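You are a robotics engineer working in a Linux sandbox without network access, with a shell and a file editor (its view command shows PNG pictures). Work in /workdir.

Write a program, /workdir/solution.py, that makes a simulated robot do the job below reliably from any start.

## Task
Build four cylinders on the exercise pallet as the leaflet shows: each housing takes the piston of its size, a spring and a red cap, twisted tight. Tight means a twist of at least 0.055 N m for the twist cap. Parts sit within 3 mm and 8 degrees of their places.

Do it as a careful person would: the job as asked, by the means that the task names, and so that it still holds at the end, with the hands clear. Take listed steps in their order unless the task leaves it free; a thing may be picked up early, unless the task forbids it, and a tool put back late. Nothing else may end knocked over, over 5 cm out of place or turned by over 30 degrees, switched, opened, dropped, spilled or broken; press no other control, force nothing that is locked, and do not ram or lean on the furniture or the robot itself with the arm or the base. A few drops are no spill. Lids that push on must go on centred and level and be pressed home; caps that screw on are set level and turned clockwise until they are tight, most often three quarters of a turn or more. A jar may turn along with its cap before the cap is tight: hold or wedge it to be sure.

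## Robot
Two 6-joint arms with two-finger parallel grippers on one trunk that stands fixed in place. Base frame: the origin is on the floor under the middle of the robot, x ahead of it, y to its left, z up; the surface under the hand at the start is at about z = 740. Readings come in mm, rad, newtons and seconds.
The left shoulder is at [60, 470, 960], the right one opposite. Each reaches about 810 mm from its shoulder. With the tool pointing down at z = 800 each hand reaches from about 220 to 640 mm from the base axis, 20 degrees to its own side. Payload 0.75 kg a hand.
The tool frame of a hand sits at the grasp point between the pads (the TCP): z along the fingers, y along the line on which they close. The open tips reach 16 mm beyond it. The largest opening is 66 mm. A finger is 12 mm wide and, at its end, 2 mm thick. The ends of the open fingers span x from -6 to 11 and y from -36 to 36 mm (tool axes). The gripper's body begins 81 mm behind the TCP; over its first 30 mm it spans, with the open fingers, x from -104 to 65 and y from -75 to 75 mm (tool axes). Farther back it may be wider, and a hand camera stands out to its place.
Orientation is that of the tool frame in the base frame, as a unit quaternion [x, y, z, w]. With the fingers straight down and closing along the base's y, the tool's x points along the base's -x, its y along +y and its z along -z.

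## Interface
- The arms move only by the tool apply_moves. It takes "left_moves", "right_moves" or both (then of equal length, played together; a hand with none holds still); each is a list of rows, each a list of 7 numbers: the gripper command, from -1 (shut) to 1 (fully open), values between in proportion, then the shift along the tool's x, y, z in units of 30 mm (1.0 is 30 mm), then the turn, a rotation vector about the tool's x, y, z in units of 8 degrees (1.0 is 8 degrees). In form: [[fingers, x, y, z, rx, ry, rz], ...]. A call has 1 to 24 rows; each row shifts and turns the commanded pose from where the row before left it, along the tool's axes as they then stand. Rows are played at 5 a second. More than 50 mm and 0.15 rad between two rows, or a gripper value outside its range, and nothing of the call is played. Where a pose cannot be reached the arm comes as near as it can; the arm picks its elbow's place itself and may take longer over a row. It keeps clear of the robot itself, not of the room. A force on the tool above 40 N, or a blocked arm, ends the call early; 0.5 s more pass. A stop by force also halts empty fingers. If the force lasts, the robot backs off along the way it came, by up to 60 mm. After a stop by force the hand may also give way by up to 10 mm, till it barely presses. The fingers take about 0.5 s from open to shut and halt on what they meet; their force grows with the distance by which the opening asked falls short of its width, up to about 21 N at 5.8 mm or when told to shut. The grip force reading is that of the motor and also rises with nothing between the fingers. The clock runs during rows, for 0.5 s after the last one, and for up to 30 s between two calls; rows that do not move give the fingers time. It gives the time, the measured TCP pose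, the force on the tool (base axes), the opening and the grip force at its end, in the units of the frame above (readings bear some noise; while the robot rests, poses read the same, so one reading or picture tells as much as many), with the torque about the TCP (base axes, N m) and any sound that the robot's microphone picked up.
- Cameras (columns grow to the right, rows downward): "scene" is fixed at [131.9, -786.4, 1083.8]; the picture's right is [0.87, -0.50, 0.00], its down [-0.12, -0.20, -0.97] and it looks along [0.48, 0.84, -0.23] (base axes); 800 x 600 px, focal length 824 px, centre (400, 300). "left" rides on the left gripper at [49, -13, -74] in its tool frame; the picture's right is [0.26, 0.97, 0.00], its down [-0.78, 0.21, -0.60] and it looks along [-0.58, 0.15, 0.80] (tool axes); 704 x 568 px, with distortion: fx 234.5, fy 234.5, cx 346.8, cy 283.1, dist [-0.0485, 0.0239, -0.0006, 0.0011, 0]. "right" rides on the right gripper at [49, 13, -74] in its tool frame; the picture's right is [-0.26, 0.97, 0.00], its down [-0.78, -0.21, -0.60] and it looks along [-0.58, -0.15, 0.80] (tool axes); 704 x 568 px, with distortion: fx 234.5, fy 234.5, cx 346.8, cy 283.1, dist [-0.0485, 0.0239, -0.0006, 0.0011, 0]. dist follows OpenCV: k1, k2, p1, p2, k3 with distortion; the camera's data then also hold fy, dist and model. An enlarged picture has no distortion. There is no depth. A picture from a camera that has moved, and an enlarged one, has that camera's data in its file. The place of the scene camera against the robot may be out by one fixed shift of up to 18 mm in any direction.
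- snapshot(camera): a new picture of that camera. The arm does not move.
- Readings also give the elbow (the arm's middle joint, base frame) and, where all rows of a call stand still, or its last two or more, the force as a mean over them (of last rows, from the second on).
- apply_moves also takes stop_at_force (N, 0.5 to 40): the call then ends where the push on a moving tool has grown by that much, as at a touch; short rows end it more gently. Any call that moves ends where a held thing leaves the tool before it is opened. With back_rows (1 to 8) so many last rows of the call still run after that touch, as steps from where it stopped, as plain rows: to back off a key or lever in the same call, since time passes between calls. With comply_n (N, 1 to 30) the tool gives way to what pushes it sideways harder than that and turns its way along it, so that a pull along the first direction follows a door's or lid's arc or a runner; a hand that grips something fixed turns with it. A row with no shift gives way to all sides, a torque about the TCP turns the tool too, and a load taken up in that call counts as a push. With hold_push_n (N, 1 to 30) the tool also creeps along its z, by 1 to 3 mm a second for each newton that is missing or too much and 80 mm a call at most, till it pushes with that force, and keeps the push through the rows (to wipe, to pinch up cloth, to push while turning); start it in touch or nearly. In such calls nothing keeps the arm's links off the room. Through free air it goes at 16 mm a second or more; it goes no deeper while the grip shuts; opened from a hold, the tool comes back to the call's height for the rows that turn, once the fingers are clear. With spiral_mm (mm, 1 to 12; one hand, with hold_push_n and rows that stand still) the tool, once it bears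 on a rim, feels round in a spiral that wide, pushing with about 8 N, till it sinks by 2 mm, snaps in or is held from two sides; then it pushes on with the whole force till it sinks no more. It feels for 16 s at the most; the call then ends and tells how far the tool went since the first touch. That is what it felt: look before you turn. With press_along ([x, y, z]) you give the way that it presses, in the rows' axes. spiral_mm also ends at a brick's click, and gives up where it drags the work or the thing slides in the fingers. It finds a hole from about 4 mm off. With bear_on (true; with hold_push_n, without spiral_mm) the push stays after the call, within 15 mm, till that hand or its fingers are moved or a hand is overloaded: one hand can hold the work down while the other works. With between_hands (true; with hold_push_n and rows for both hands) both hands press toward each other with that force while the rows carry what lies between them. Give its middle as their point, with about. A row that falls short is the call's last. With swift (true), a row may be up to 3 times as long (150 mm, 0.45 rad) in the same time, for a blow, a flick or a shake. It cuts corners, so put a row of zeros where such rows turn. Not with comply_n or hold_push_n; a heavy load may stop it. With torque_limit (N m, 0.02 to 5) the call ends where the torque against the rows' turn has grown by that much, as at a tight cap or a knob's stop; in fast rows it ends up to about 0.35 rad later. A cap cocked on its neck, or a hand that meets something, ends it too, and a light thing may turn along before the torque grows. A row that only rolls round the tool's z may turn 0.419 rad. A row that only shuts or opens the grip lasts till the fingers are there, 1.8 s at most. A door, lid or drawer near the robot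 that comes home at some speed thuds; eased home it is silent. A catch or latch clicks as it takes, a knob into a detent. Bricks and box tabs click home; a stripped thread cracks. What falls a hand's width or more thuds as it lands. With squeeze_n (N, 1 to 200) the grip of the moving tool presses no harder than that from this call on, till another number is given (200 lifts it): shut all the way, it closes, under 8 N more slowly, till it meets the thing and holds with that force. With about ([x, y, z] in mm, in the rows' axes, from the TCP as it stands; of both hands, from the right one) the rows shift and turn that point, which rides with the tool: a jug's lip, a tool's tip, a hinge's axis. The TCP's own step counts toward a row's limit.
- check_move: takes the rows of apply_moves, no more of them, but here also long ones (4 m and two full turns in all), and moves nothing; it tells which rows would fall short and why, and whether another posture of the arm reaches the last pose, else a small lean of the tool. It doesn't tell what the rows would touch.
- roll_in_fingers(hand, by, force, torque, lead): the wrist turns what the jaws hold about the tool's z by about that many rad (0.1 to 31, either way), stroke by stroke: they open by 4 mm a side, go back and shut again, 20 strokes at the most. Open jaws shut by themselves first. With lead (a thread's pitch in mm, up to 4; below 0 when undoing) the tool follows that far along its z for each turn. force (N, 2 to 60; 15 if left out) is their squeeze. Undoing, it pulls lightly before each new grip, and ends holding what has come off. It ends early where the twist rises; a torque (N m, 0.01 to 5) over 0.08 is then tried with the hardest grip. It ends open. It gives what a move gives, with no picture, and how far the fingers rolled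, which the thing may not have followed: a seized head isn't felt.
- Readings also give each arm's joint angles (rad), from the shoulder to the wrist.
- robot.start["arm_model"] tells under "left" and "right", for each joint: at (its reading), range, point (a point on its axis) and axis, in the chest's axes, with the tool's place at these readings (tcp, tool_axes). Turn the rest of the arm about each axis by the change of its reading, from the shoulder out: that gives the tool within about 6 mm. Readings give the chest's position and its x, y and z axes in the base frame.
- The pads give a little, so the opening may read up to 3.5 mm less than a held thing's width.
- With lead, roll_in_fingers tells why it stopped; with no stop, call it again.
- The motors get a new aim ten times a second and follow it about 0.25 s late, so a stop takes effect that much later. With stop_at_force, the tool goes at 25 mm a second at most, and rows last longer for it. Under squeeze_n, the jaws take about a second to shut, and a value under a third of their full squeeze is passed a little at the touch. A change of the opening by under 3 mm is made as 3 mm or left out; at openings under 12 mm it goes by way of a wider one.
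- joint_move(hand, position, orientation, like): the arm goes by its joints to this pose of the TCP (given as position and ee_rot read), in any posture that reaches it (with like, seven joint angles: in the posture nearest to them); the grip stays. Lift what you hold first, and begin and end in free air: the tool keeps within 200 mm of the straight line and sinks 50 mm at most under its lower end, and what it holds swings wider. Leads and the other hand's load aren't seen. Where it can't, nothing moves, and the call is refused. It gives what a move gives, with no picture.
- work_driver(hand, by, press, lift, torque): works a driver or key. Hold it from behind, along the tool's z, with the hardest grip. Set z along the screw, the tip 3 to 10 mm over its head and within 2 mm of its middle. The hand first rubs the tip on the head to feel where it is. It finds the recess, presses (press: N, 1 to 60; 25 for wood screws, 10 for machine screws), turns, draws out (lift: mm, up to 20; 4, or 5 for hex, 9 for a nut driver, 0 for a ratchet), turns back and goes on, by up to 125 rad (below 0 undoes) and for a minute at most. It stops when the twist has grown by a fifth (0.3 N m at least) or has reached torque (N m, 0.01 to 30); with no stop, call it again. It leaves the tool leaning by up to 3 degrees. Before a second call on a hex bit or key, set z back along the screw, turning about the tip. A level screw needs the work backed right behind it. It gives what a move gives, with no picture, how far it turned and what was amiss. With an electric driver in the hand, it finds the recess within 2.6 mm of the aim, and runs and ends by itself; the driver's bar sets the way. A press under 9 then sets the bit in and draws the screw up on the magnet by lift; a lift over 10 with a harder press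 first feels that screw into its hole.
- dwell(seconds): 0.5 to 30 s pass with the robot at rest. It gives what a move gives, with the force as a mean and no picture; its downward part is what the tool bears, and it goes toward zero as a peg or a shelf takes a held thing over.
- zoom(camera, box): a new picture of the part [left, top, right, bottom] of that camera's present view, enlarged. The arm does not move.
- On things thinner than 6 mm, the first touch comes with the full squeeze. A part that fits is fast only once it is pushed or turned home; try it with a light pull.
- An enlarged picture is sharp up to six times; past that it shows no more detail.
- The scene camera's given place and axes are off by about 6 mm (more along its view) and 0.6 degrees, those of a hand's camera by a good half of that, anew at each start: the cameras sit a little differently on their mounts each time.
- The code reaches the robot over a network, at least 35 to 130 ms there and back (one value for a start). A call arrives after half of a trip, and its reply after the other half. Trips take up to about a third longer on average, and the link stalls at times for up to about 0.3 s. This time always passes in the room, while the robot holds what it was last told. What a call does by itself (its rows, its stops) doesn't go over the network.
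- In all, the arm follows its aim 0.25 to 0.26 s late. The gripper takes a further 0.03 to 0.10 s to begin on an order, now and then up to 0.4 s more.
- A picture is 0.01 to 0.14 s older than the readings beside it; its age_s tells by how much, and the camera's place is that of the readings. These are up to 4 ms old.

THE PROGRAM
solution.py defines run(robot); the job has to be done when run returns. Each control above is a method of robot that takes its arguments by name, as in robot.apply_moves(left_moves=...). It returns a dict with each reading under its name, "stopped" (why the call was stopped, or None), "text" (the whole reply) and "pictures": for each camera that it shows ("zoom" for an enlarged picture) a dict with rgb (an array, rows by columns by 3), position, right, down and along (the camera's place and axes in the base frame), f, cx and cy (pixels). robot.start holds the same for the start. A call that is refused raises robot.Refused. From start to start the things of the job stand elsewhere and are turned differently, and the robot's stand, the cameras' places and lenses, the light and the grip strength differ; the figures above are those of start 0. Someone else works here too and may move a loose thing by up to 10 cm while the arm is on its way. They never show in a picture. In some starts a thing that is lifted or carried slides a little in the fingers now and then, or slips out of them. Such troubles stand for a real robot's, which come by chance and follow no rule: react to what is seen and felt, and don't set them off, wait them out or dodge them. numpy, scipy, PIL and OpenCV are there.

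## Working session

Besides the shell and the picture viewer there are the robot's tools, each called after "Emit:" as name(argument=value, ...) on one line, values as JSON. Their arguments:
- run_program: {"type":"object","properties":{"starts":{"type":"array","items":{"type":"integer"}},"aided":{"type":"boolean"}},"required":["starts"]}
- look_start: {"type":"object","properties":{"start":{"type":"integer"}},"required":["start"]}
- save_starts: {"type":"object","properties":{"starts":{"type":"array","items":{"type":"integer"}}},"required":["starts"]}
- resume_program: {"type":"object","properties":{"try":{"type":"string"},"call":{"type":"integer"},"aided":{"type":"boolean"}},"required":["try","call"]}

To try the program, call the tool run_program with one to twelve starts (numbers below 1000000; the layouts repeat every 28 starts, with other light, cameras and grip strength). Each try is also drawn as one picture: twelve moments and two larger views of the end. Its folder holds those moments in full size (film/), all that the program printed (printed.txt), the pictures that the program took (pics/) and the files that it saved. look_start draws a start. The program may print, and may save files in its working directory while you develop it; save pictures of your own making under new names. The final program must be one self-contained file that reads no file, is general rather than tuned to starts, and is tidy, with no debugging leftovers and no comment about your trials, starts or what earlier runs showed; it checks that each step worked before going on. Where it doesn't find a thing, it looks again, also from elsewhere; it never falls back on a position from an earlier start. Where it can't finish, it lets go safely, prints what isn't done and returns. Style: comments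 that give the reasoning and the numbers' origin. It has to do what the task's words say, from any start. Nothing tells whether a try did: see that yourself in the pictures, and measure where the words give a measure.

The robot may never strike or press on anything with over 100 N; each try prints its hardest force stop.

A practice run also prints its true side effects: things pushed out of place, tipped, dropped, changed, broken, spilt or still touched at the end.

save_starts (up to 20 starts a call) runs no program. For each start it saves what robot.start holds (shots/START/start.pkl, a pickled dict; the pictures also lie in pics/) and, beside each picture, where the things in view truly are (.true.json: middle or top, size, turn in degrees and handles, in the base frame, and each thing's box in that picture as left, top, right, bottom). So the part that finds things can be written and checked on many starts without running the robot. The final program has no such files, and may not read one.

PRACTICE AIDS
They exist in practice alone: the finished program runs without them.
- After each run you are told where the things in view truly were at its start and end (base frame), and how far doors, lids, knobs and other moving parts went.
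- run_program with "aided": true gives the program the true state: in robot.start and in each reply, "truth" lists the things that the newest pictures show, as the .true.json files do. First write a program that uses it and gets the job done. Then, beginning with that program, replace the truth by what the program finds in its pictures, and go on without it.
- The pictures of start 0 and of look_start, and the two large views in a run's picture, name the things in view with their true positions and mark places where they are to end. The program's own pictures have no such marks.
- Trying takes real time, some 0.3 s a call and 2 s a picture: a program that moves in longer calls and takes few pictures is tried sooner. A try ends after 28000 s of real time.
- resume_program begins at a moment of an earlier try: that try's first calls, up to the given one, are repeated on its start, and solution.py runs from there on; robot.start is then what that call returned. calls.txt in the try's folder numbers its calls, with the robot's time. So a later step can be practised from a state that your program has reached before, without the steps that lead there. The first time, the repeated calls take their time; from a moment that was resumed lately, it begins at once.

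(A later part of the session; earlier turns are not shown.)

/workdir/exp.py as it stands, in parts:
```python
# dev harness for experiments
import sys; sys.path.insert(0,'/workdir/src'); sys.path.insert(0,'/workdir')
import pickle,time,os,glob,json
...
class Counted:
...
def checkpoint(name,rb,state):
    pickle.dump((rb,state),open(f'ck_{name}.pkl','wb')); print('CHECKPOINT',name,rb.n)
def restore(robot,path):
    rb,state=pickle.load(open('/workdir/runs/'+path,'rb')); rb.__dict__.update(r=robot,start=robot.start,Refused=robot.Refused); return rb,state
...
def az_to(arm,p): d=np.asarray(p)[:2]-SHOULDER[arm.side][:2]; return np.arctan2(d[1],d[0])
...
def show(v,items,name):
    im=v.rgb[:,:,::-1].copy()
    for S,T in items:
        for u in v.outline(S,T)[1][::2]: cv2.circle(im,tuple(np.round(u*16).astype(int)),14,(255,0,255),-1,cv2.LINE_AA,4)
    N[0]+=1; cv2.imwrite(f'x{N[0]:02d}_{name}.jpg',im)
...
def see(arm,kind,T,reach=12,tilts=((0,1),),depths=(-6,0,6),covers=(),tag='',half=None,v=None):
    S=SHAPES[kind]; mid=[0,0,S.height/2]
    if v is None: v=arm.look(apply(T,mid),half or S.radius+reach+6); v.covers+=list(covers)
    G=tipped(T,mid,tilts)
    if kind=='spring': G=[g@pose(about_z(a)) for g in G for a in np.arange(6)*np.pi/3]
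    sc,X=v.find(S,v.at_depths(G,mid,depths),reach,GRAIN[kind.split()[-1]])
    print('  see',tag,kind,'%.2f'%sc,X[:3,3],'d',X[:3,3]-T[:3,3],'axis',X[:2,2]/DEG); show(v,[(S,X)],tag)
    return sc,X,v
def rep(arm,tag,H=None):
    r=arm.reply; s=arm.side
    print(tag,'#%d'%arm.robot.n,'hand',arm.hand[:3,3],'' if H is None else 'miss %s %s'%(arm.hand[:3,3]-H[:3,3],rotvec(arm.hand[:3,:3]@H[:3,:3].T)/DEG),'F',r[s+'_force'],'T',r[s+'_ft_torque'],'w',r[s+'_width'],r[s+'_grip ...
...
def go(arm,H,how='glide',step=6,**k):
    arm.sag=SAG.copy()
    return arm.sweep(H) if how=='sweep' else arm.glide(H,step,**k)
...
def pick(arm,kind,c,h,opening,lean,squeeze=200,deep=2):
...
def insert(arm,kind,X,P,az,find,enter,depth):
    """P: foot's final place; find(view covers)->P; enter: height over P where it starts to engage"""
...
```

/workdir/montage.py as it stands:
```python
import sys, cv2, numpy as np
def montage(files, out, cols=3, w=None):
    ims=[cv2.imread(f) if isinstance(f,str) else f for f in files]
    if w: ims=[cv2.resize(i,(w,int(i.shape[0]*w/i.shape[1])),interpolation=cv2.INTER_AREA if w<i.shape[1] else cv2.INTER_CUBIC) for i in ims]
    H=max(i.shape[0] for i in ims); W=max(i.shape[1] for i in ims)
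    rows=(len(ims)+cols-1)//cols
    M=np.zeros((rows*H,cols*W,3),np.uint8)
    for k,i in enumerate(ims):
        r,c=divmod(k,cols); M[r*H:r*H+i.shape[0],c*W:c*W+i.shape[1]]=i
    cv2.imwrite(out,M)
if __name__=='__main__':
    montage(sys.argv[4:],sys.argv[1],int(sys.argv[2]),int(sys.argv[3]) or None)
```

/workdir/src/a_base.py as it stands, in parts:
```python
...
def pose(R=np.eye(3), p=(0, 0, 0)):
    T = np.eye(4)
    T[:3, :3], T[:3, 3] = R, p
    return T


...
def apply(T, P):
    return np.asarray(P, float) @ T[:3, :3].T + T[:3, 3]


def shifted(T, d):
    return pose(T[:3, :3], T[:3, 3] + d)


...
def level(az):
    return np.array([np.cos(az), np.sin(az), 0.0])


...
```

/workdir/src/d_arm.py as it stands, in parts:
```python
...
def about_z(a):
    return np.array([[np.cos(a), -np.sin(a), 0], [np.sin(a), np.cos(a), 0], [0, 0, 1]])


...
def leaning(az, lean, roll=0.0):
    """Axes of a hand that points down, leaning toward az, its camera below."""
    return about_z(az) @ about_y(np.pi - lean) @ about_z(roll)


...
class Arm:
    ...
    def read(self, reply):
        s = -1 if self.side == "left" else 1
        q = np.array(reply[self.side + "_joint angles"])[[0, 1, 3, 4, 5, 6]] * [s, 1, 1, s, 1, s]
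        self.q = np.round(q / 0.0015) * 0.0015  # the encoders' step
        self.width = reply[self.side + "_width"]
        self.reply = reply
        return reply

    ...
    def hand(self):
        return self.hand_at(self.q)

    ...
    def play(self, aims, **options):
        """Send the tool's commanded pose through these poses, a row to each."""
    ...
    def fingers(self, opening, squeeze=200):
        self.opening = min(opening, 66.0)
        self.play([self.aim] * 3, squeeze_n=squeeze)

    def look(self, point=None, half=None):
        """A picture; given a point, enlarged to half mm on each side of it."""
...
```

Emit:
run_program(starts=[26])

```text
start 26: the program ran to its end; ended at 136 s after 94 calls; force stops 0; side effects: none; picture: runs/019_start26/film.png
truly, at the start (base frame, mm): narrow housing middle [600.0, 300.0, 760.0], turned -179.0 degrees; narrow piston middle [486.0, 313.0, 760.0], turned 21.0 degrees; piston spring middle [540.0, -155.0, 756.0], turned 30.0 degrees; wide housing middle [600.0, 168.0, 760.0], turned 167.0 degrees; wide piston middle [478.0, 186.0, 760.0], turned -10.0 degrees; piston spring middle [560.0, -365.0, 756.0], turned 165.0 degrees; wide housing middle [631.0, 399.0, 760.0], turned 124.0 degrees; wide piston middle [472.0, 395.0, 760.0], turned -10.0 degrees; piston spring middle [489.0, -248.0, 756.0], turned -163.0 degrees; wide housing middle [459.0, 251.0, 759.0], turned 5.0 degrees; wide piston middle [551.0, 247.0, 760.0], turned 45.0 degrees; piston spring middle [420.0, -209.0, 748.0], turned 55.0 degrees; twist cap middle [610.0, -126.0, 762.0], turned -90.0 degrees; twist cap middle [610.0, -195.0, 762.0], turned -65.0 degrees; twist cap middle [610.0, -265.0, 762.0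], turned -40.0 degrees; twist cap middle [610.0, -334.0, 762.0], turned -15.0 degrees
truly, at the end (base frame, mm): narrow housing middle [600.0, 300.0, 760.0], turned -179.0 degrees; narrow piston middle [486.0, 313.0, 760.0], turned 21.0 degrees; piston spring middle [540.0, -155.0, 756.0], turned 30.0 degrees; wide housing middle [465.0, 0.0, 801.0], turned 146.0 degrees; wide piston middle [478.0, 186.0, 760.0], turned -10.0 degrees; piston spring middle [560.0, -365.0, 756.0], turned 165.0 degrees; wide housing middle [631.0, 399.0, 760.0], turned 124.0 degrees; wide piston middle [472.0, 395.0, 760.0], turned -10.0 degrees; piston spring middle [489.0, -248.0, 756.0], turned -163.0 degrees; wide housing middle [459.0, 251.0, 759.0], turned 5.0 degrees; wide piston middle [465.0, 0.0, 804.0], turned 24.0 degrees; piston spring middle [420.0, -209.0, 748.0], turned 55.0 degrees; twist cap middle [610.0, -126.0, 762.0], turned -90.0 degrees; twist cap middle [610.0, -195.0, 762.0], turned -65.0 degrees; twist cap middle [610.0, -265.0, 762.0], turned -40.0 degrees; twist cap middle [610.0, -334.0, 762.0], turned -15.0 degrees
8]
   pallet 0.39
   off [-0.41 -0.27  0.67]
open #59 hand [464.26  -4.97 802.89]  F [-2.7, 2.6, 1.8] T [0.08, 0.08, 0.0] w 51.7 0.1 
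  see placed wide housing 0.80 [460.55  -4.64 788.67] d [-0.77 -0.59  0.52] axis [-0.07 -0.08]
CHECKPOINT housing 62
  see pre wide piston 0.82 [549.07 242.32 749.66] d [-1.93 -4.68  1.86] axis [-0.51  0.13]
  see near wide piston 0.68 [549.33 242.41 749.71] d [0.26 0.09 0.05] axis [-0.53  0.11]
at #69 hand [549.71 242.5  767.94] miss [-0.36  0.47  0.96] [ 0.04  0.73 -0.11] F [-6.4, 3.2, 2.7] T [0.13, 0.09, -0.04] w 29.6 0.2 
shut #70 hand [552.12 243.28 768.38] miss [2.05 1.25 1.41] [ 0.1   0.61 -0.07] F [-5.4, 2.9, 1.9] T [-0.11, -0.08, 0.04] w 7.5 21.1 
lifted #71 hand [554.06 241.03 803.09]  F [1.5, -1.9, -4.1] T [-0.02, -0.11, -0.01] w 7.5 21.1 
  see held wide piston 0.73 [552.29 240.44 785.13] d [0.89 0.49 0.72] axis [-0.98  0.47]
  in hand [ 9.58 -0.49 17.31]
  see hover wide piston 0.78 [450.78  -0.96 827.77] d [-0.2   0.17  0.23] axis [-0.09  0.22]
  see target wide housing 0.75 [460.94  -4.61 788.5 ] d [ 0.39  0.03 -0.17] axis [-0.28  0.14]
   off [-10.14   3.64  35.27]
  see enter wide piston 0.80 [460.78  -6.59 815.03] d [-0.03  0.01  0.09] axis [-0.38  0.49]
  see target wide housing 0.77 [460.84  -4.64 788.44] d [-0.07 -0.05 -0.06] axis [-0.29  0.08]
   off [-0.05 -1.95 22.59]
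  see enter wide piston 0.79 [462.84  -6.47 815.92] d [ 0.01  0.03 -0.05] axis [-0.47  0.63]
  see target wide housing 0.77 [460.67  -4.62 788.79] d [-0.16  0.02  0.35] axis [-0.22  0.08]
   off [ 2.19 -1.86 23.13]
  see enter wide piston 0.83 [462.59  -5.45 812.41] d [ 0.01 -0.04  0.13] axis [-1.11  1.11]
  see target wide housing 0.76 [460.97  -4.57 788.65] d [ 0.32  0.05 -0.14] axis [ 0.32 -0.13]
   off [ 1.6  -0.88 19.76]
  see enter wide piston 0.82 [462.37  -5.49 812.41] d [ 0.02 -0.   -0.03] axis [-1.24  1.15]
  see target wide housing 0.75 [460.65  -4.55 788.68] d [-0.34  0.03  0.03] axis [ 0.23 -0.07]
   off [ 1.7  -0.94 19.73]
down #88 hand [464.65  -5.01 830.3 ]  F [2.1, -3.7, 10.0] T [0.08, 0.08, 0.03] w 7.5 21.2 
  see down wide piston 0.83 [462.89  -5.86 811.93] d [ 1.   -0.61  0.17] axis [-4.51  3.34]
  see target wide housing 0.77 [460.94  -4.7  788.7 ] d [ 0.27 -0.15  0.01] axis [ 0.58 -0.37]
   off [ 1.91 -1.13 19.24]
open #90 hand [461.5   -1.04 822.52]  F [1.3, -1.7, 2.1] T [0.13, 0.07, 0.02] w 16.3 0.1 
  see placed wide piston 0.71 [457.97  -2.74 794.64] d [-3.01  1.99  1.95] axis [-0.75  0.45]
CHECKPOINT piston 94
```

```bash
cd /workdir && sed -n 26,60p runs/019_start26/printed.txt; cat > solution.py <<'E'
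import sys; sys.path.insert(0,'/workdir')
from exp import *
def run(robot):
    rb,(arms,pal,obs,Th)=restore(robot,'019_start26/ck_piston.pkl'); R=arms['right']
    P=Th[:3,3]; az=az_to(R,P); lean=30*DEG; S=SHAPES['wide housing']
    def bore(v,P):
        sc,T,v=see(R,'wide housing',pose(Th[:3,:3],P-UP*dz),8,tag='target',v=v); return apply(T,[0,0,dz])
    X=pick(R,'spring',[540,-155,756],12,30,lean,squeeze=8)
    go(R,shifted(R.hand,UP*80),step=12); dz=7
    X,P,off=insert(R,'spring',X,Th[:3,3]+UP*dz,az,bore,20.5,8)
    R.fingers(22); rep(R,'open'); go(R,shifted(R.hand,UP*20-R.hand[:3,2]*5))
    show(R.look(P+UP*15,28),[],'spring')
    go(R,shifted(R.hand,UP*40),step=12)
    checkpoint('spring',rb,(arms,pal,obs,Th))
    X=pick(R,'cap',[610,-126,762],6,54,lean,deep=1)
    go(R,shifted(R.hand,UP*70),step=12); dz=20.6
    checkpoint('cap',rb,(arms,pal,obs,Th,X))
    X,P,off=insert(R,'cap',X,Th[:3,3]+UP*dz,az,bore,7,9)
    checkpoint('capon',rb,(arms,pal,obs,Th,X))
    show(R.look(P,30),[],'capon'); v=rb.snapshot(camera='scene')
E
```

```text
errors [ 0.2   0.33  0.01 -2.    1.82 -3.06 -0.01  0.05 -0.04] [-0.07 -0.48 -0.07]
CHECKPOINT cal 35
----
  see pre wide housing 0.86 [597.16 163.14 749.33] d [-2.84 -4.86  1.83] axis [-0.15  0.  ]
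  see near wide housing 0.84 [597.11 163.18 749.42] d [-0.05  0.04  0.09] axis [-0.11 -0.02]
at #42 hand [598.92 163.15 763.96] miss [0.96 0.47 1.27] [0.3  0.8  0.11] F [-7.3, 4.6, 1.9] T [0.0, -0.14, -0.01] w 55.9 0.0 
again #43 hand [598.66 163.3  763.03] miss [0.71 0.61 0.34] [0.35 0.88 0.11] F [-6.0, 3.7, 2.1] T [-0.06, 0.05, -0.01] w 55.9 0.0 
shut #44 hand [599.6  161.88 764.08] miss [ 1.65 -0.8   1.39] [ 0.2   0.76 -0.19] F [-6.9, 4.3, 2.6] T [-0.09, -0.08, 0.02] w 38.6 20.9 
lifted #45 hand [599.77 158.62 795.78]  F [1.0, -0.2, -5.0] T [-0.12, -0.12, -0.01] w 38.6 21.0 
  see held wide housing 0.82 [598.16 158.86 781.46] d [ 0.91 -0.96  0.35] axis [-0.15  0.46]
  in hand [ 7.99 -0.54 13.63]
  see hover wide housing 0.84 [451.23   0.14 807.19] d [ 0.06 -0.02  0.02] axis [-0.17  0.17]
   pallet 0.36
   off [-9.75  3.77 18.98]
  see enter wide housing 0.84 [458.34  -5.13 795.24] d [-0.05  0.06  0.03] axis [-0.26  0.33]
   pallet 0.39
   off [-2.19 -1.69  6.89]
  see enter wide housing 0.84 [460.08  -3.15 792.56] d [-0.02 -0.   -0.  ] axis [-0.07  0.23]
   pallet 0.40
   off [-0.4   0.23  4.38]
down #57 hand [463.33  -3.89 802.11]  F [-4.7, 4.8, 3.3] T [0.16, 0.12, 0.02] w 38.6 20.5 
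  see down wide housing 0.79 [460.9   -4.32 788.82] d [-0.12  0.11  0.02] axis [0.08 0.08]
   pallet 0.39
   off [-0.41 -0.27  0.67]
open #59 hand [464.26  -4.97 802.89]  F [-2.7, 2.6, 1.8] T [0.08, 0.08, 0.0] w 51.7 0.1 
  see placed wide housing 0.80 [460.55  -4.64 788.67] d [-0.77 -0.59  0.52] axis [-0.07 -0.08]
CHECKPOINT housing 62
  see pre wide piston 0.82 [549.07 242.32 749.66] d [-1.93 -4.68  1.86] axis [-0.51  0.13]
  see near wide piston 0.68 [549.33 242.41 749.71] d [0.26 0.09 0.05] axis [-0.53  0.11]
at #69 hand [549.71 242.5  767.94] miss [-0.36  0.47  0.96] [ 0.04  0.73 -0.11] F [-6.4, 3.2, 2.7] T [0.13, 0.09, -0.04] w 29.6 0.2 
shut #70 hand [552.12 243.28 768.38] miss [2.05 1.25 1.41] [ 0.1   0.61 -0.07] F [-5.4, 2.9, 1.9] T [-0.11, -0.08, 0.04] w 7.5 21.1 
lifted #71 hand [554.06 241.03 803.09]  F [1.5, -1.9, -4.1] T [-0.02, -0.11, -0.01] w 7.5 21.1 
  see held wide piston 0.73 [552.29 240.44 785.13] d [0.89 0.49 0.72] axis [-0.98  0.47]
  in hand [ 9.58 -0.49 17.31]
  see hover wide piston 0.78 [450.78  -0.96 827.77] d [-0.2   0.17  0.23] axis [-0.09  0.22]
```

Emit:
resume_program(try="019_start26", call=94)

```text
start 26: the program ran to its end; ended at 199 s after 56 calls; force stops 0; side effects: cy cap is still touched; cy housing is still touched; picture: runs/020_start26/film.png
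truly, at the start (base frame, mm): narrow housing middle [600.0, 300.0, 760.0], turned -179.0 degrees; narrow piston middle [486.0, 313.0, 760.0], turned 21.0 degrees; piston spring middle [540.0, -155.0, 756.0], turned 30.0 degrees; wide housing middle [600.0, 168.0, 760.0], turned 167.0 degrees; wide piston middle [478.0, 186.0, 760.0], turned -10.0 degrees; piston spring middle [560.0, -365.0, 756.0], turned 165.0 degrees; wide housing middle [631.0, 399.0, 760.0], turned 124.0 degrees; wide piston middle [472.0, 395.0, 760.0], turned -10.0 degrees; piston spring middle [489.0, -248.0, 756.0], turned -163.0 degrees; wide housing middle [459.0, 251.0, 759.0], turned 5.0 degrees; wide piston middle [551.0, 247.0, 760.0], turned 45.0 degrees; piston spring middle [420.0, -209.0, 748.0], turned 55.0 degrees; twist cap middle [610.0, -126.0, 762.0], turned -90.0 degrees; twist cap middle [610.0, -195.0, 762.0], turned -65.0 degrees; twist cap middle [610.0, -265.0, 762.0], turned -40.0 degrees; twist cap middle [610.0, -334.0, 762.0], turned -15.0 degrees
truly, at the end (base frame, mm): narrow housing middle [600.0, 300.0, 760.0], turned -179.0 degrees; narrow piston middle [486.0, 313.0, 760.0], turned 21.0 degrees; wide housing middle [466.0, 1.0, 802.0], turned 146.0 degrees; wide piston middle [478.0, 186.0, 760.0], turned -10.0 degrees; piston spring middle [560.0, -365.0, 756.0], turned 165.0 degrees; wide housing middle [631.0, 399.0, 760.0], turned 124.0 degrees; wide piston middle [472.0, 395.0, 760.0], turned -10.0 degrees; piston spring middle [489.0, -248.0, 756.0], turned -163.0 degrees; wide housing middle [459.0, 251.0, 759.0], turned 5.0 degrees; wide piston middle [465.0, 1.0, 804.0], turned 24.0 degrees; piston spring middle [420.0, -209.0, 748.0],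 turned 55.0 degrees; twist cap middle [467.0, 2.0, 818.0], turned -75.0 degrees; twist cap middle [610.0, -195.0, 762.0], turned -65.0 degrees; twist cap middle [610.0, -265.0, 762.0], turned -40.0 degrees; twist cap middle [610.0, -334.0, 762.0], turned -15.0 degrees; exercise pallet middle [521.0, 35.0, 772.0], turned -90.0 degrees
-5.0, 1.5] T [0.12, -0.02, -0.01] w 21.9 0.0 
CHECKPOINT spring 118
  see pre cap 0.86 [ 604.68 -131.09  757.51] d [-5.32 -5.09 -0.49] axis [-0.19  0.04]
  see near cap 0.82 [ 604.27 -130.86  757.78] d [-0.42  0.23  0.27] axis [-0.27 -0.05]
at #125 hand [ 604.06 -129.53  761.95] miss [-0.6   1.07 -0.96] [-0.05  0.55 -0.02] F [-8.0, -5.0, 1.9] T [0.09, -0.05, -0.03] w 53.9 0.1 
again #126 hand [ 605.51 -128.62  764.  ] miss [0.85 1.98 1.09] [ 0.09  0.33 -0.02] F [-8.6, -3.9, 1.4] T [0.05, -0.17, 0.03] w 53.9 0.1 
again #127 hand [ 605.05 -128.72  762.4 ] miss [ 0.39  1.88 -0.51] [0.04 0.3  0.16] F [2.1, 1.5, 0.8] T [-0.11, 0.1, 0.05] w 53.9 0.1 
again #128 hand [ 603.56 -132.27  758.48] miss [-1.1  -1.67 -4.43] [-0.11  0.71  0.11] F [3.8, 2.5, 0.5] T [-0.13, 0.15, 0.01] w 53.9 0.0 
shut #129 hand [ 603.3  -131.85  758.48] miss [-1.36 -1.24 -4.43] [-0.06  0.74  0.28] F [2.1, 1.4, 0.9] T [0.03, 0.06, 0.0] w 38.4 21.3 
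lifted #130 hand [ 603.9  -131.8   790.54]  F [1.1, 0.2, -5.1] T [0.11, -0.13, -0.03] w 38.4 21.3 
  see held cap 0.77 [ 604.91 -130.69  789.53] d [ 0.05  0.12 -0.31] axis [-0.87  0.08]
  in hand [-0.84 -0.49  2.24]
CHECKPOINT cap 132
  see hover cap 0.75 [459.02 -11.35 829.31] d [ 0.1   0.09 -0.1 ] axis [-0.68 -0.77]
  see target wide housing 0.74 [460.77  -4.87 789.21] d [ 0.22 -0.23  0.54] axis [-0.12  0.09]
   off [-1.7  -6.51 19.5 ]
  see enter cap 0.77 [458.37  -5.31 817.25] d [-0.07 -0.07  0.06] axis [-0.68 -0.72]
  see target wide housing 0.68 [461.84  -4.11 791.72] d [1.12 0.73 2.51] axis [-4.07 -3.28]
   off [-2.01 -0.03  5.02]
  see enter cap 0.77 [460.01  -3.19 818.52] d [ 0.02  0.03 -0.01] axis [-0.71 -0.77]
  see target wide housing 0.66 [460.91  -4.6  789.36] d [ 0.53  0.69 -2.27] axis [0.04 0.07]
   off [-0.92  1.38  8.56]
  see enter cap 0.78 [461.06  -3.56 817.68] d [-0.03 -0.03  0.03] axis [-0.74 -0.64]
  see target wide housing 0.67 [460.8   -4.85 789.05] d [-0.13 -0.28 -0.31] axis [0.18 0.32]
   off [0.19 1.17 8.03]
  see enter cap 0.77 [461.79  -3.73 817.1 ] d [ 0.02  0.01 -0.02] axis [-0.84 -0.71]
  see target wide housing 0.66 [460.57  -4.63 788.82] d [-0.3   0.11 -0.23] axis [0.35 0.34]
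   off [1.09 0.78 7.69]
down #147 hand [461.73  -4.6  814.58]  F [-6.0, -5.7, 8.7] T [-0.17, 0.08, -0.01] w 38.4 21.0 
  see down cap 0.78 [462.45  -2.74 813.96] d [-0.06 -0.04  0.05] axis [-1.14 -1.24]
  see target wide housing 0.73 [461.37  -3.36 790.84] d [0.68 1.15 2.02] axis [-1.67 -1.85]
   off [1.68 1.28 2.54]
CHECKPOINT capon 148
```

```bash
cd /workdir && head -28 runs/020_start26/printed.txt; cd runs/020_start26; ls *.jpg | tr '\n' ' '; python3 ../../montage.py ../../v/a.png 3 520 x03*.jpg x0[7]*.jpg *_spring.jpg $(ls *_held.jpg | tail -1) $(ls *_enter.jpg | tail -1) *_capon.jpg
```

```text
  see pre spring 0.70 [ 534.27 -159.92  747.25] d [-5.73 -4.92 -0.03] axis [-0.15  0.21]
  see near spring 0.62 [ 534.4  -159.76  747.2 ] d [ 0.13  0.16 -0.04] axis [-0.26  0.01]
at #101 hand [ 534.94 -159.78  757.04] miss [-0.25 -0.57 -0.43] [ 1.   -0.21 -0.31] F [-4.6, -3.9, 1.6] T [-0.05, 0.13, -0.03] w 29.8 0.0 
shut #102 hand [ 535.36 -157.83  757.48] miss [0.17 1.38 0.01] [ 1.02 -0.5  -0.04] F [-6.5, -3.4, 1.8] T [0.06, -0.16, 0.02] w 13.9 7.8 
lifted #103 hand [ 532.41 -157.01  788.91]  F [5.2, 2.9, -4.7] T [0.1, -0.14, -0.03] w 13.9 7.5 
  see held spring 0.62 [ 531.26 -157.48  779.21] d [-0.15  1.38  0.59] axis [ 0.37 -0.71]
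  in hand [ 5.96 -0.42  8.34]
  see hover spring 0.79 [455.74 -13.38 827.32] d [-0.   -0.    0.16] axis [-0.53 -0.61]
  see target wide housing 0.74 [460.64  -4.69 789.  ] d [ 0.1  -0.05  0.33] axis [-0.05  0.02]
   off [-4.89 -8.69 31.33]
  see enter spring 0.76 [461.18  -4.61 818.18] d [ 0.07  0.01 -0.04] axis [-0.77 -0.71]
  see target wide housing 0.73 [460.73  -4.69 789.01] d [ 0.1  -0.    0.01] axis [-0.14 -0.06]
   off [ 0.47  0.09 22.17]
down #113 hand [462.47  -2.47 821.64]  F [-0.9, -2.3, 1.5] T [-0.07, 0.14, -0.01] w 13.9 7.6 
  see down spring 0.68 [461.31  -3.34 811.76] d [-0.14 -0.1   0.1 ] axis [-0.71 -0.72]
  see target wide housing 0.72 [460.58  -4.71 789.38] d [-0.13 -0.02  0.37] axis [-0.07  0.03]
   off [ 0.73  1.37 15.38]
open #115 hand [462.56  -3.1  819.79]  F [-3.8, -5.0, 1.5] T [0.12, -0.02, -0.01] w 21.9 0.0 
CHECKPOINT spring 118
  see pre cap 0.86 [ 604.68 -131.09  757.51] d [-5.32 -5.09 -0.49] axis [-0.19  0.04]
  see near cap 0.82 [ 604.27 -130.86  757.78] d [-0.42  0.23  0.27] axis [-0.27 -0.05]
at #125 hand [ 604.06 -129.53  761.95] miss [-0.6   1.07 -0.96] [-0.05  0.55 -0.02] F [-8.0, -5.0, 1.9] T [0.09, -0.05, -0.03] w 53.9 0.1 
again #126 hand [ 605.51 -128.62  764.  ] miss [0.85 1.98 1.09] [ 0.09  0.33 -0.02] F [-8.6, -3.9, 1.4] T [0.05, -0.17, 0.03] w 53.9 0.1 
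again #127 hand [ 605.05 -128.72  762.4 ] miss [ 0.39  1.88 -0.51] [0.04 0.3  0.16] F [2.1, 1.5, 0.8] T [-0.11, 0.1, 0.05] w 53.9 0.1 
again #128 hand [ 603.56 -132.27  758.48] miss [-1.1  -1.67 -4.43] [-0.11  0.71  0.11] F [3.8, 2.5, 0.5] T [-0.13, 0.15, 0.01] w 53.9 0.0 
shut #129 hand [ 603.3  -131.85  758.48] miss [-1.36 -1.24 -4.43] [-0.06  0.74  0.28] F [2.1, 1.4, 0.9] T [0.03, 0.06, 0.0] w 38.4 21.3 
lifted #130 hand [ 603.9  -131.8   790.54]  F [1.1, 0.2, -5.1] T [0.11, -0.13, -0.03] w 38.4 21.3 
  see held cap 0.77 [ 604.91 -130.69  789.53] d [ 0.05  0.12 -0.31] axis [-0.87  0.08]
x01_pre.jpg x02_near.jpg x03_held.jpg x04_hover.jpg x05_target.jpg x06_enter.jpg x07_target.jpg x08_down.jpg x09_target.jpg x10_spring.jpg x11_pre.jpg x12_near.jpg x13_held.jpg x14_hover.jpg x15_target.jpg x16_enter.jpg x17_target.jpg x18_enter.jpg x19_target.jpg x20_enter.jpg x21_target.jpg x22_enter.jpg x23_target.jpg x24_down.jpg x25_target.jpg x26_capon.jpg 
```

View /workdir/v/a.png

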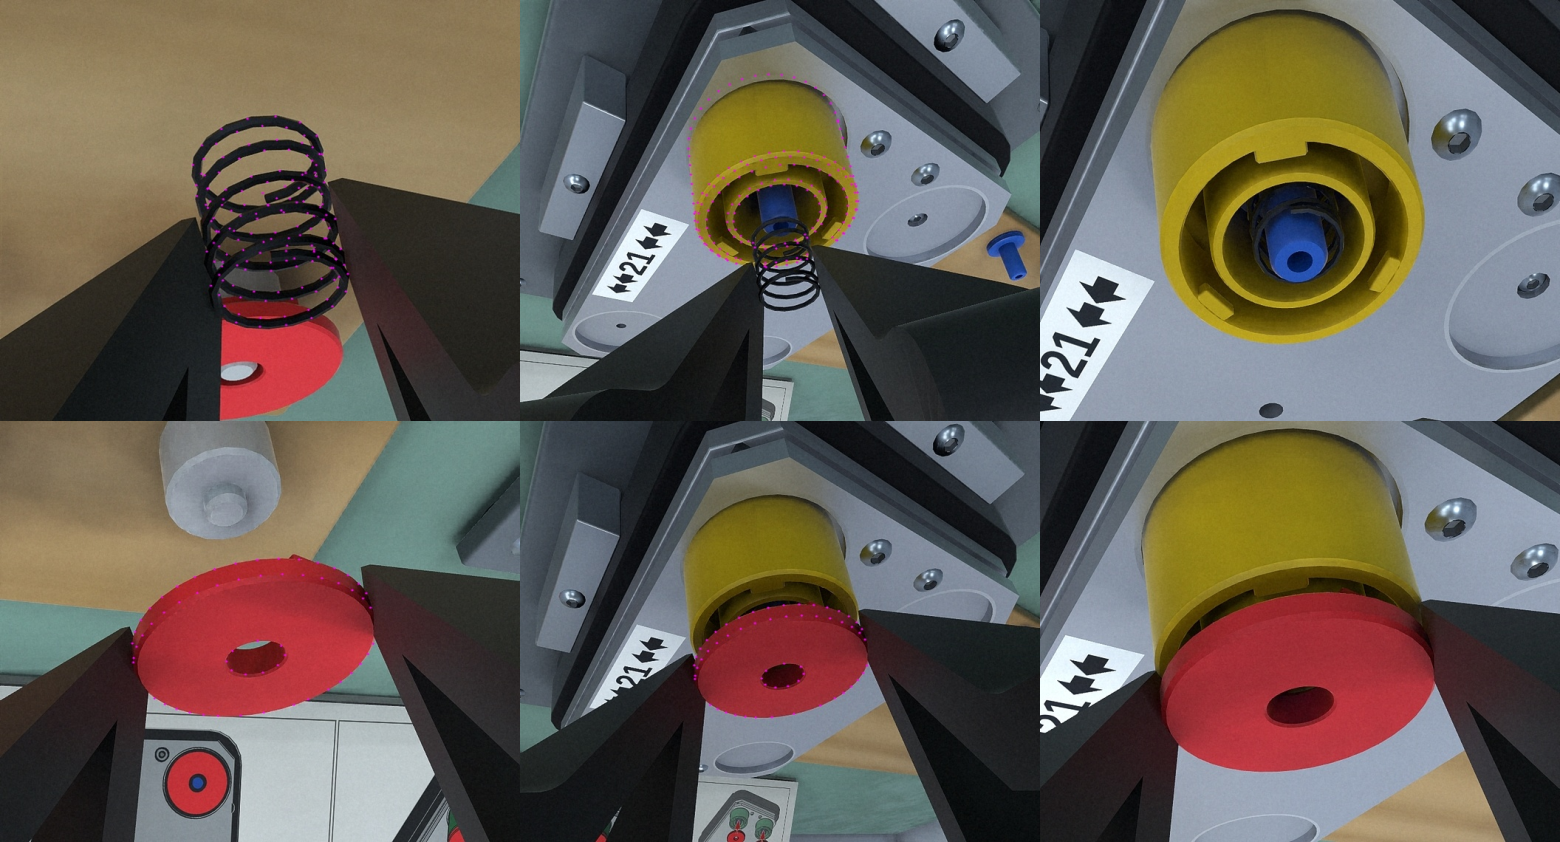

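```bash
cd /workdir && cat > solution.py <<'E'
import sys; sys.path.insert(0,'/workdir')
from exp import *
def run(robot):
    rb=Counted(robot); L=Arm(rb,'left'); data={}
    rng=np.random.default_rng(1)
    modes=(('a',.6,.2,30),('b',.6,.2,20),('c',.3,.15,35),('d',0,0,35))
    for P,lean in (([464,69,860],20),([464,1,860],30),([576,1,860],42),([576,69,860],35),([480,300,860],20)):
      for name,ro,la,back in modes:
        out=[]
        for i in range(3):
            p=P+rng.uniform(-5,5,3); az=az_to(L,p); R=leaning(az+rng.uniform(-.2,.2),lean*DEG); H=pose(R,p)
            d=-UP+ro*level(az)+la*level(az+np.pi/2)
            go(L,shifted(H,-d*50+rng.uniform(-20,20,3)),'sweep')
            go(L,shifted(H,-d*15),step=6)
            e=[]; end=shifted(L.aim,p-L.hand[:3,3])
            for k in range(5):
                ts=[1,1,.75,.5,.3,.15,.05,0] if k else [.3,.15,.05,0]
                L.play([shifted(end,-d*back*t) for t in ts]); miss=L.hand[:3,3]-p
                e.append(about_z(-az)@miss); end=shifted(end,-miss)
                L.read(rb.dwell(seconds=1))
            out.append(np.concatenate(e))
        data.setdefault(name,[]).extend(out)
    for n,o in data.items(): print(n,'rms',np.sqrt((np.array(o)**2).mean(0)).round(1))
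    pickle.dump(data,open('ctl.pkl','wb'))
E
```

```text
(no output)
```

Emit:
run_program(starts=[26])

```text
start 26: the program ran to its end; ended at 1330 s after 720 calls; force stops 0; side effects: none; picture: runs/021_start26/film.png
truly, at the start (base frame, mm): narrow housing middle [600.0, 300.0, 760.0], turned -179.0 degrees; narrow piston middle [486.0, 313.0, 760.0], turned 21.0 degrees; piston spring middle [540.0, -155.0, 756.0], turned 30.0 degrees; wide housing middle [600.0, 168.0, 760.0], turned 167.0 degrees; wide piston middle [478.0, 186.0, 760.0], turned -10.0 degrees; piston spring middle [560.0, -365.0, 756.0], turned 165.0 degrees; wide housing middle [631.0, 399.0, 760.0], turned 124.0 degrees; wide piston middle [472.0, 395.0, 760.0], turned -10.0 degrees; piston spring middle [489.0, -248.0, 756.0], turned -163.0 degrees; wide housing middle [459.0, 251.0, 759.0], turned 5.0 degrees; wide piston middle [551.0, 247.0, 760.0], turned 45.0 degrees; piston spring middle [420.0, -209.0, 748.0], turned 55.0 degrees; twist cap middle [610.0, -126.0, 762.0], turned -90.0 degrees; twist cap middle [610.0, -195.0, 762.0], turned -65.0 degrees; twist cap middle [610.0, -265.0, 762.0], turned -40.0 degrees; twist cap middle [610.0, -334.0, 762.0], turned -15.0 degrees
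truly, at the end (base frame, mm): narrow housing middle [600.0, 300.0, 760.0], turned -179.0 degrees; narrow piston middle [486.0, 313.0, 760.0], turned 21.0 degrees; piston spring middle [540.0, -155.0, 756.0], turned 30.0 degrees; wide housing middle [600.0, 168.0, 760.0], turned 167.0 degrees; wide piston middle [478.0, 186.0, 760.0], turned -10.0 degrees; piston spring middle [560.0, -365.0, 756.0], turned 165.0 degrees; wide housing middle [631.0, 399.0, 760.0], turned 124.0 degrees; wide piston middle [472.0, 395.0, 760.0], turned -10.0 degrees; piston spring middle [489.0, -248.0, 756.0], turned -163.0 degrees; wide housing middle [459.0, 251.0, 759.0], turned 5.0 degrees; wide piston middle [551.0, 247.0, 760.0], turned 45.0 degrees; piston spring middle [420.0, -209.0, 748.0], turned 55.0 degrees; twist cap middle [610.0, -126.0, 762.0], turned -90.0 degrees; twist cap middle [610.0, -195.0, 762.0], turned -65.0 degrees; twist cap middle [610.0, -265.0, 762.0], turned -40.0 degrees; twist cap middle [610.0, -334.0, 762.0], turned -15.0 degrees
a rms [1.5 1.  1.6 1.  0.9 0.7 0.8 1.1 0.8 1.1 0.9 0.9 0.8 0.9 1. ]
b rms [1.3 1.1 1.3 1.1 0.8 1.2 1.  1.  1.3 1.2 1.  1.3 1.1 0.9 1.2]
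c rms [2.5 1.3 5.2 1.7 1.1 2.5 1.3 1.  1.7 1.3 0.6 1.6 1.5 0.9 2.5]
d rms [3.1 0.8 7.6 1.  1.4 1.5 0.7 1.4 1.4 0.7 0.8 1.5 0.8 0.9 1.2]
```

```bash
cd /workdir; ls; wc -l src/*.py exp.py solution.py
```

```text
__pycache__
cal.py
dev.py
exp.py
kin_t.py
lst.py
montage.py
off.pkl
pics
runs
shots
solution.py
src
start0
t1.py
t10.py
t11.py
t12.py
t13.py
t14.py
t15.py
t16.py
t17.py
t18.py
t19.py
t2.py
t3.py
t4.py
t5.py
t6.py
t7.py
t8.py
t9.py
v
vis.py
vt.py
   73 src/a_base.py
  275 src/b_vision.py
   57 src/c_parts.py
  176 src/d_arm.py
  134 exp.py
   24 solution.py
  739 total
```

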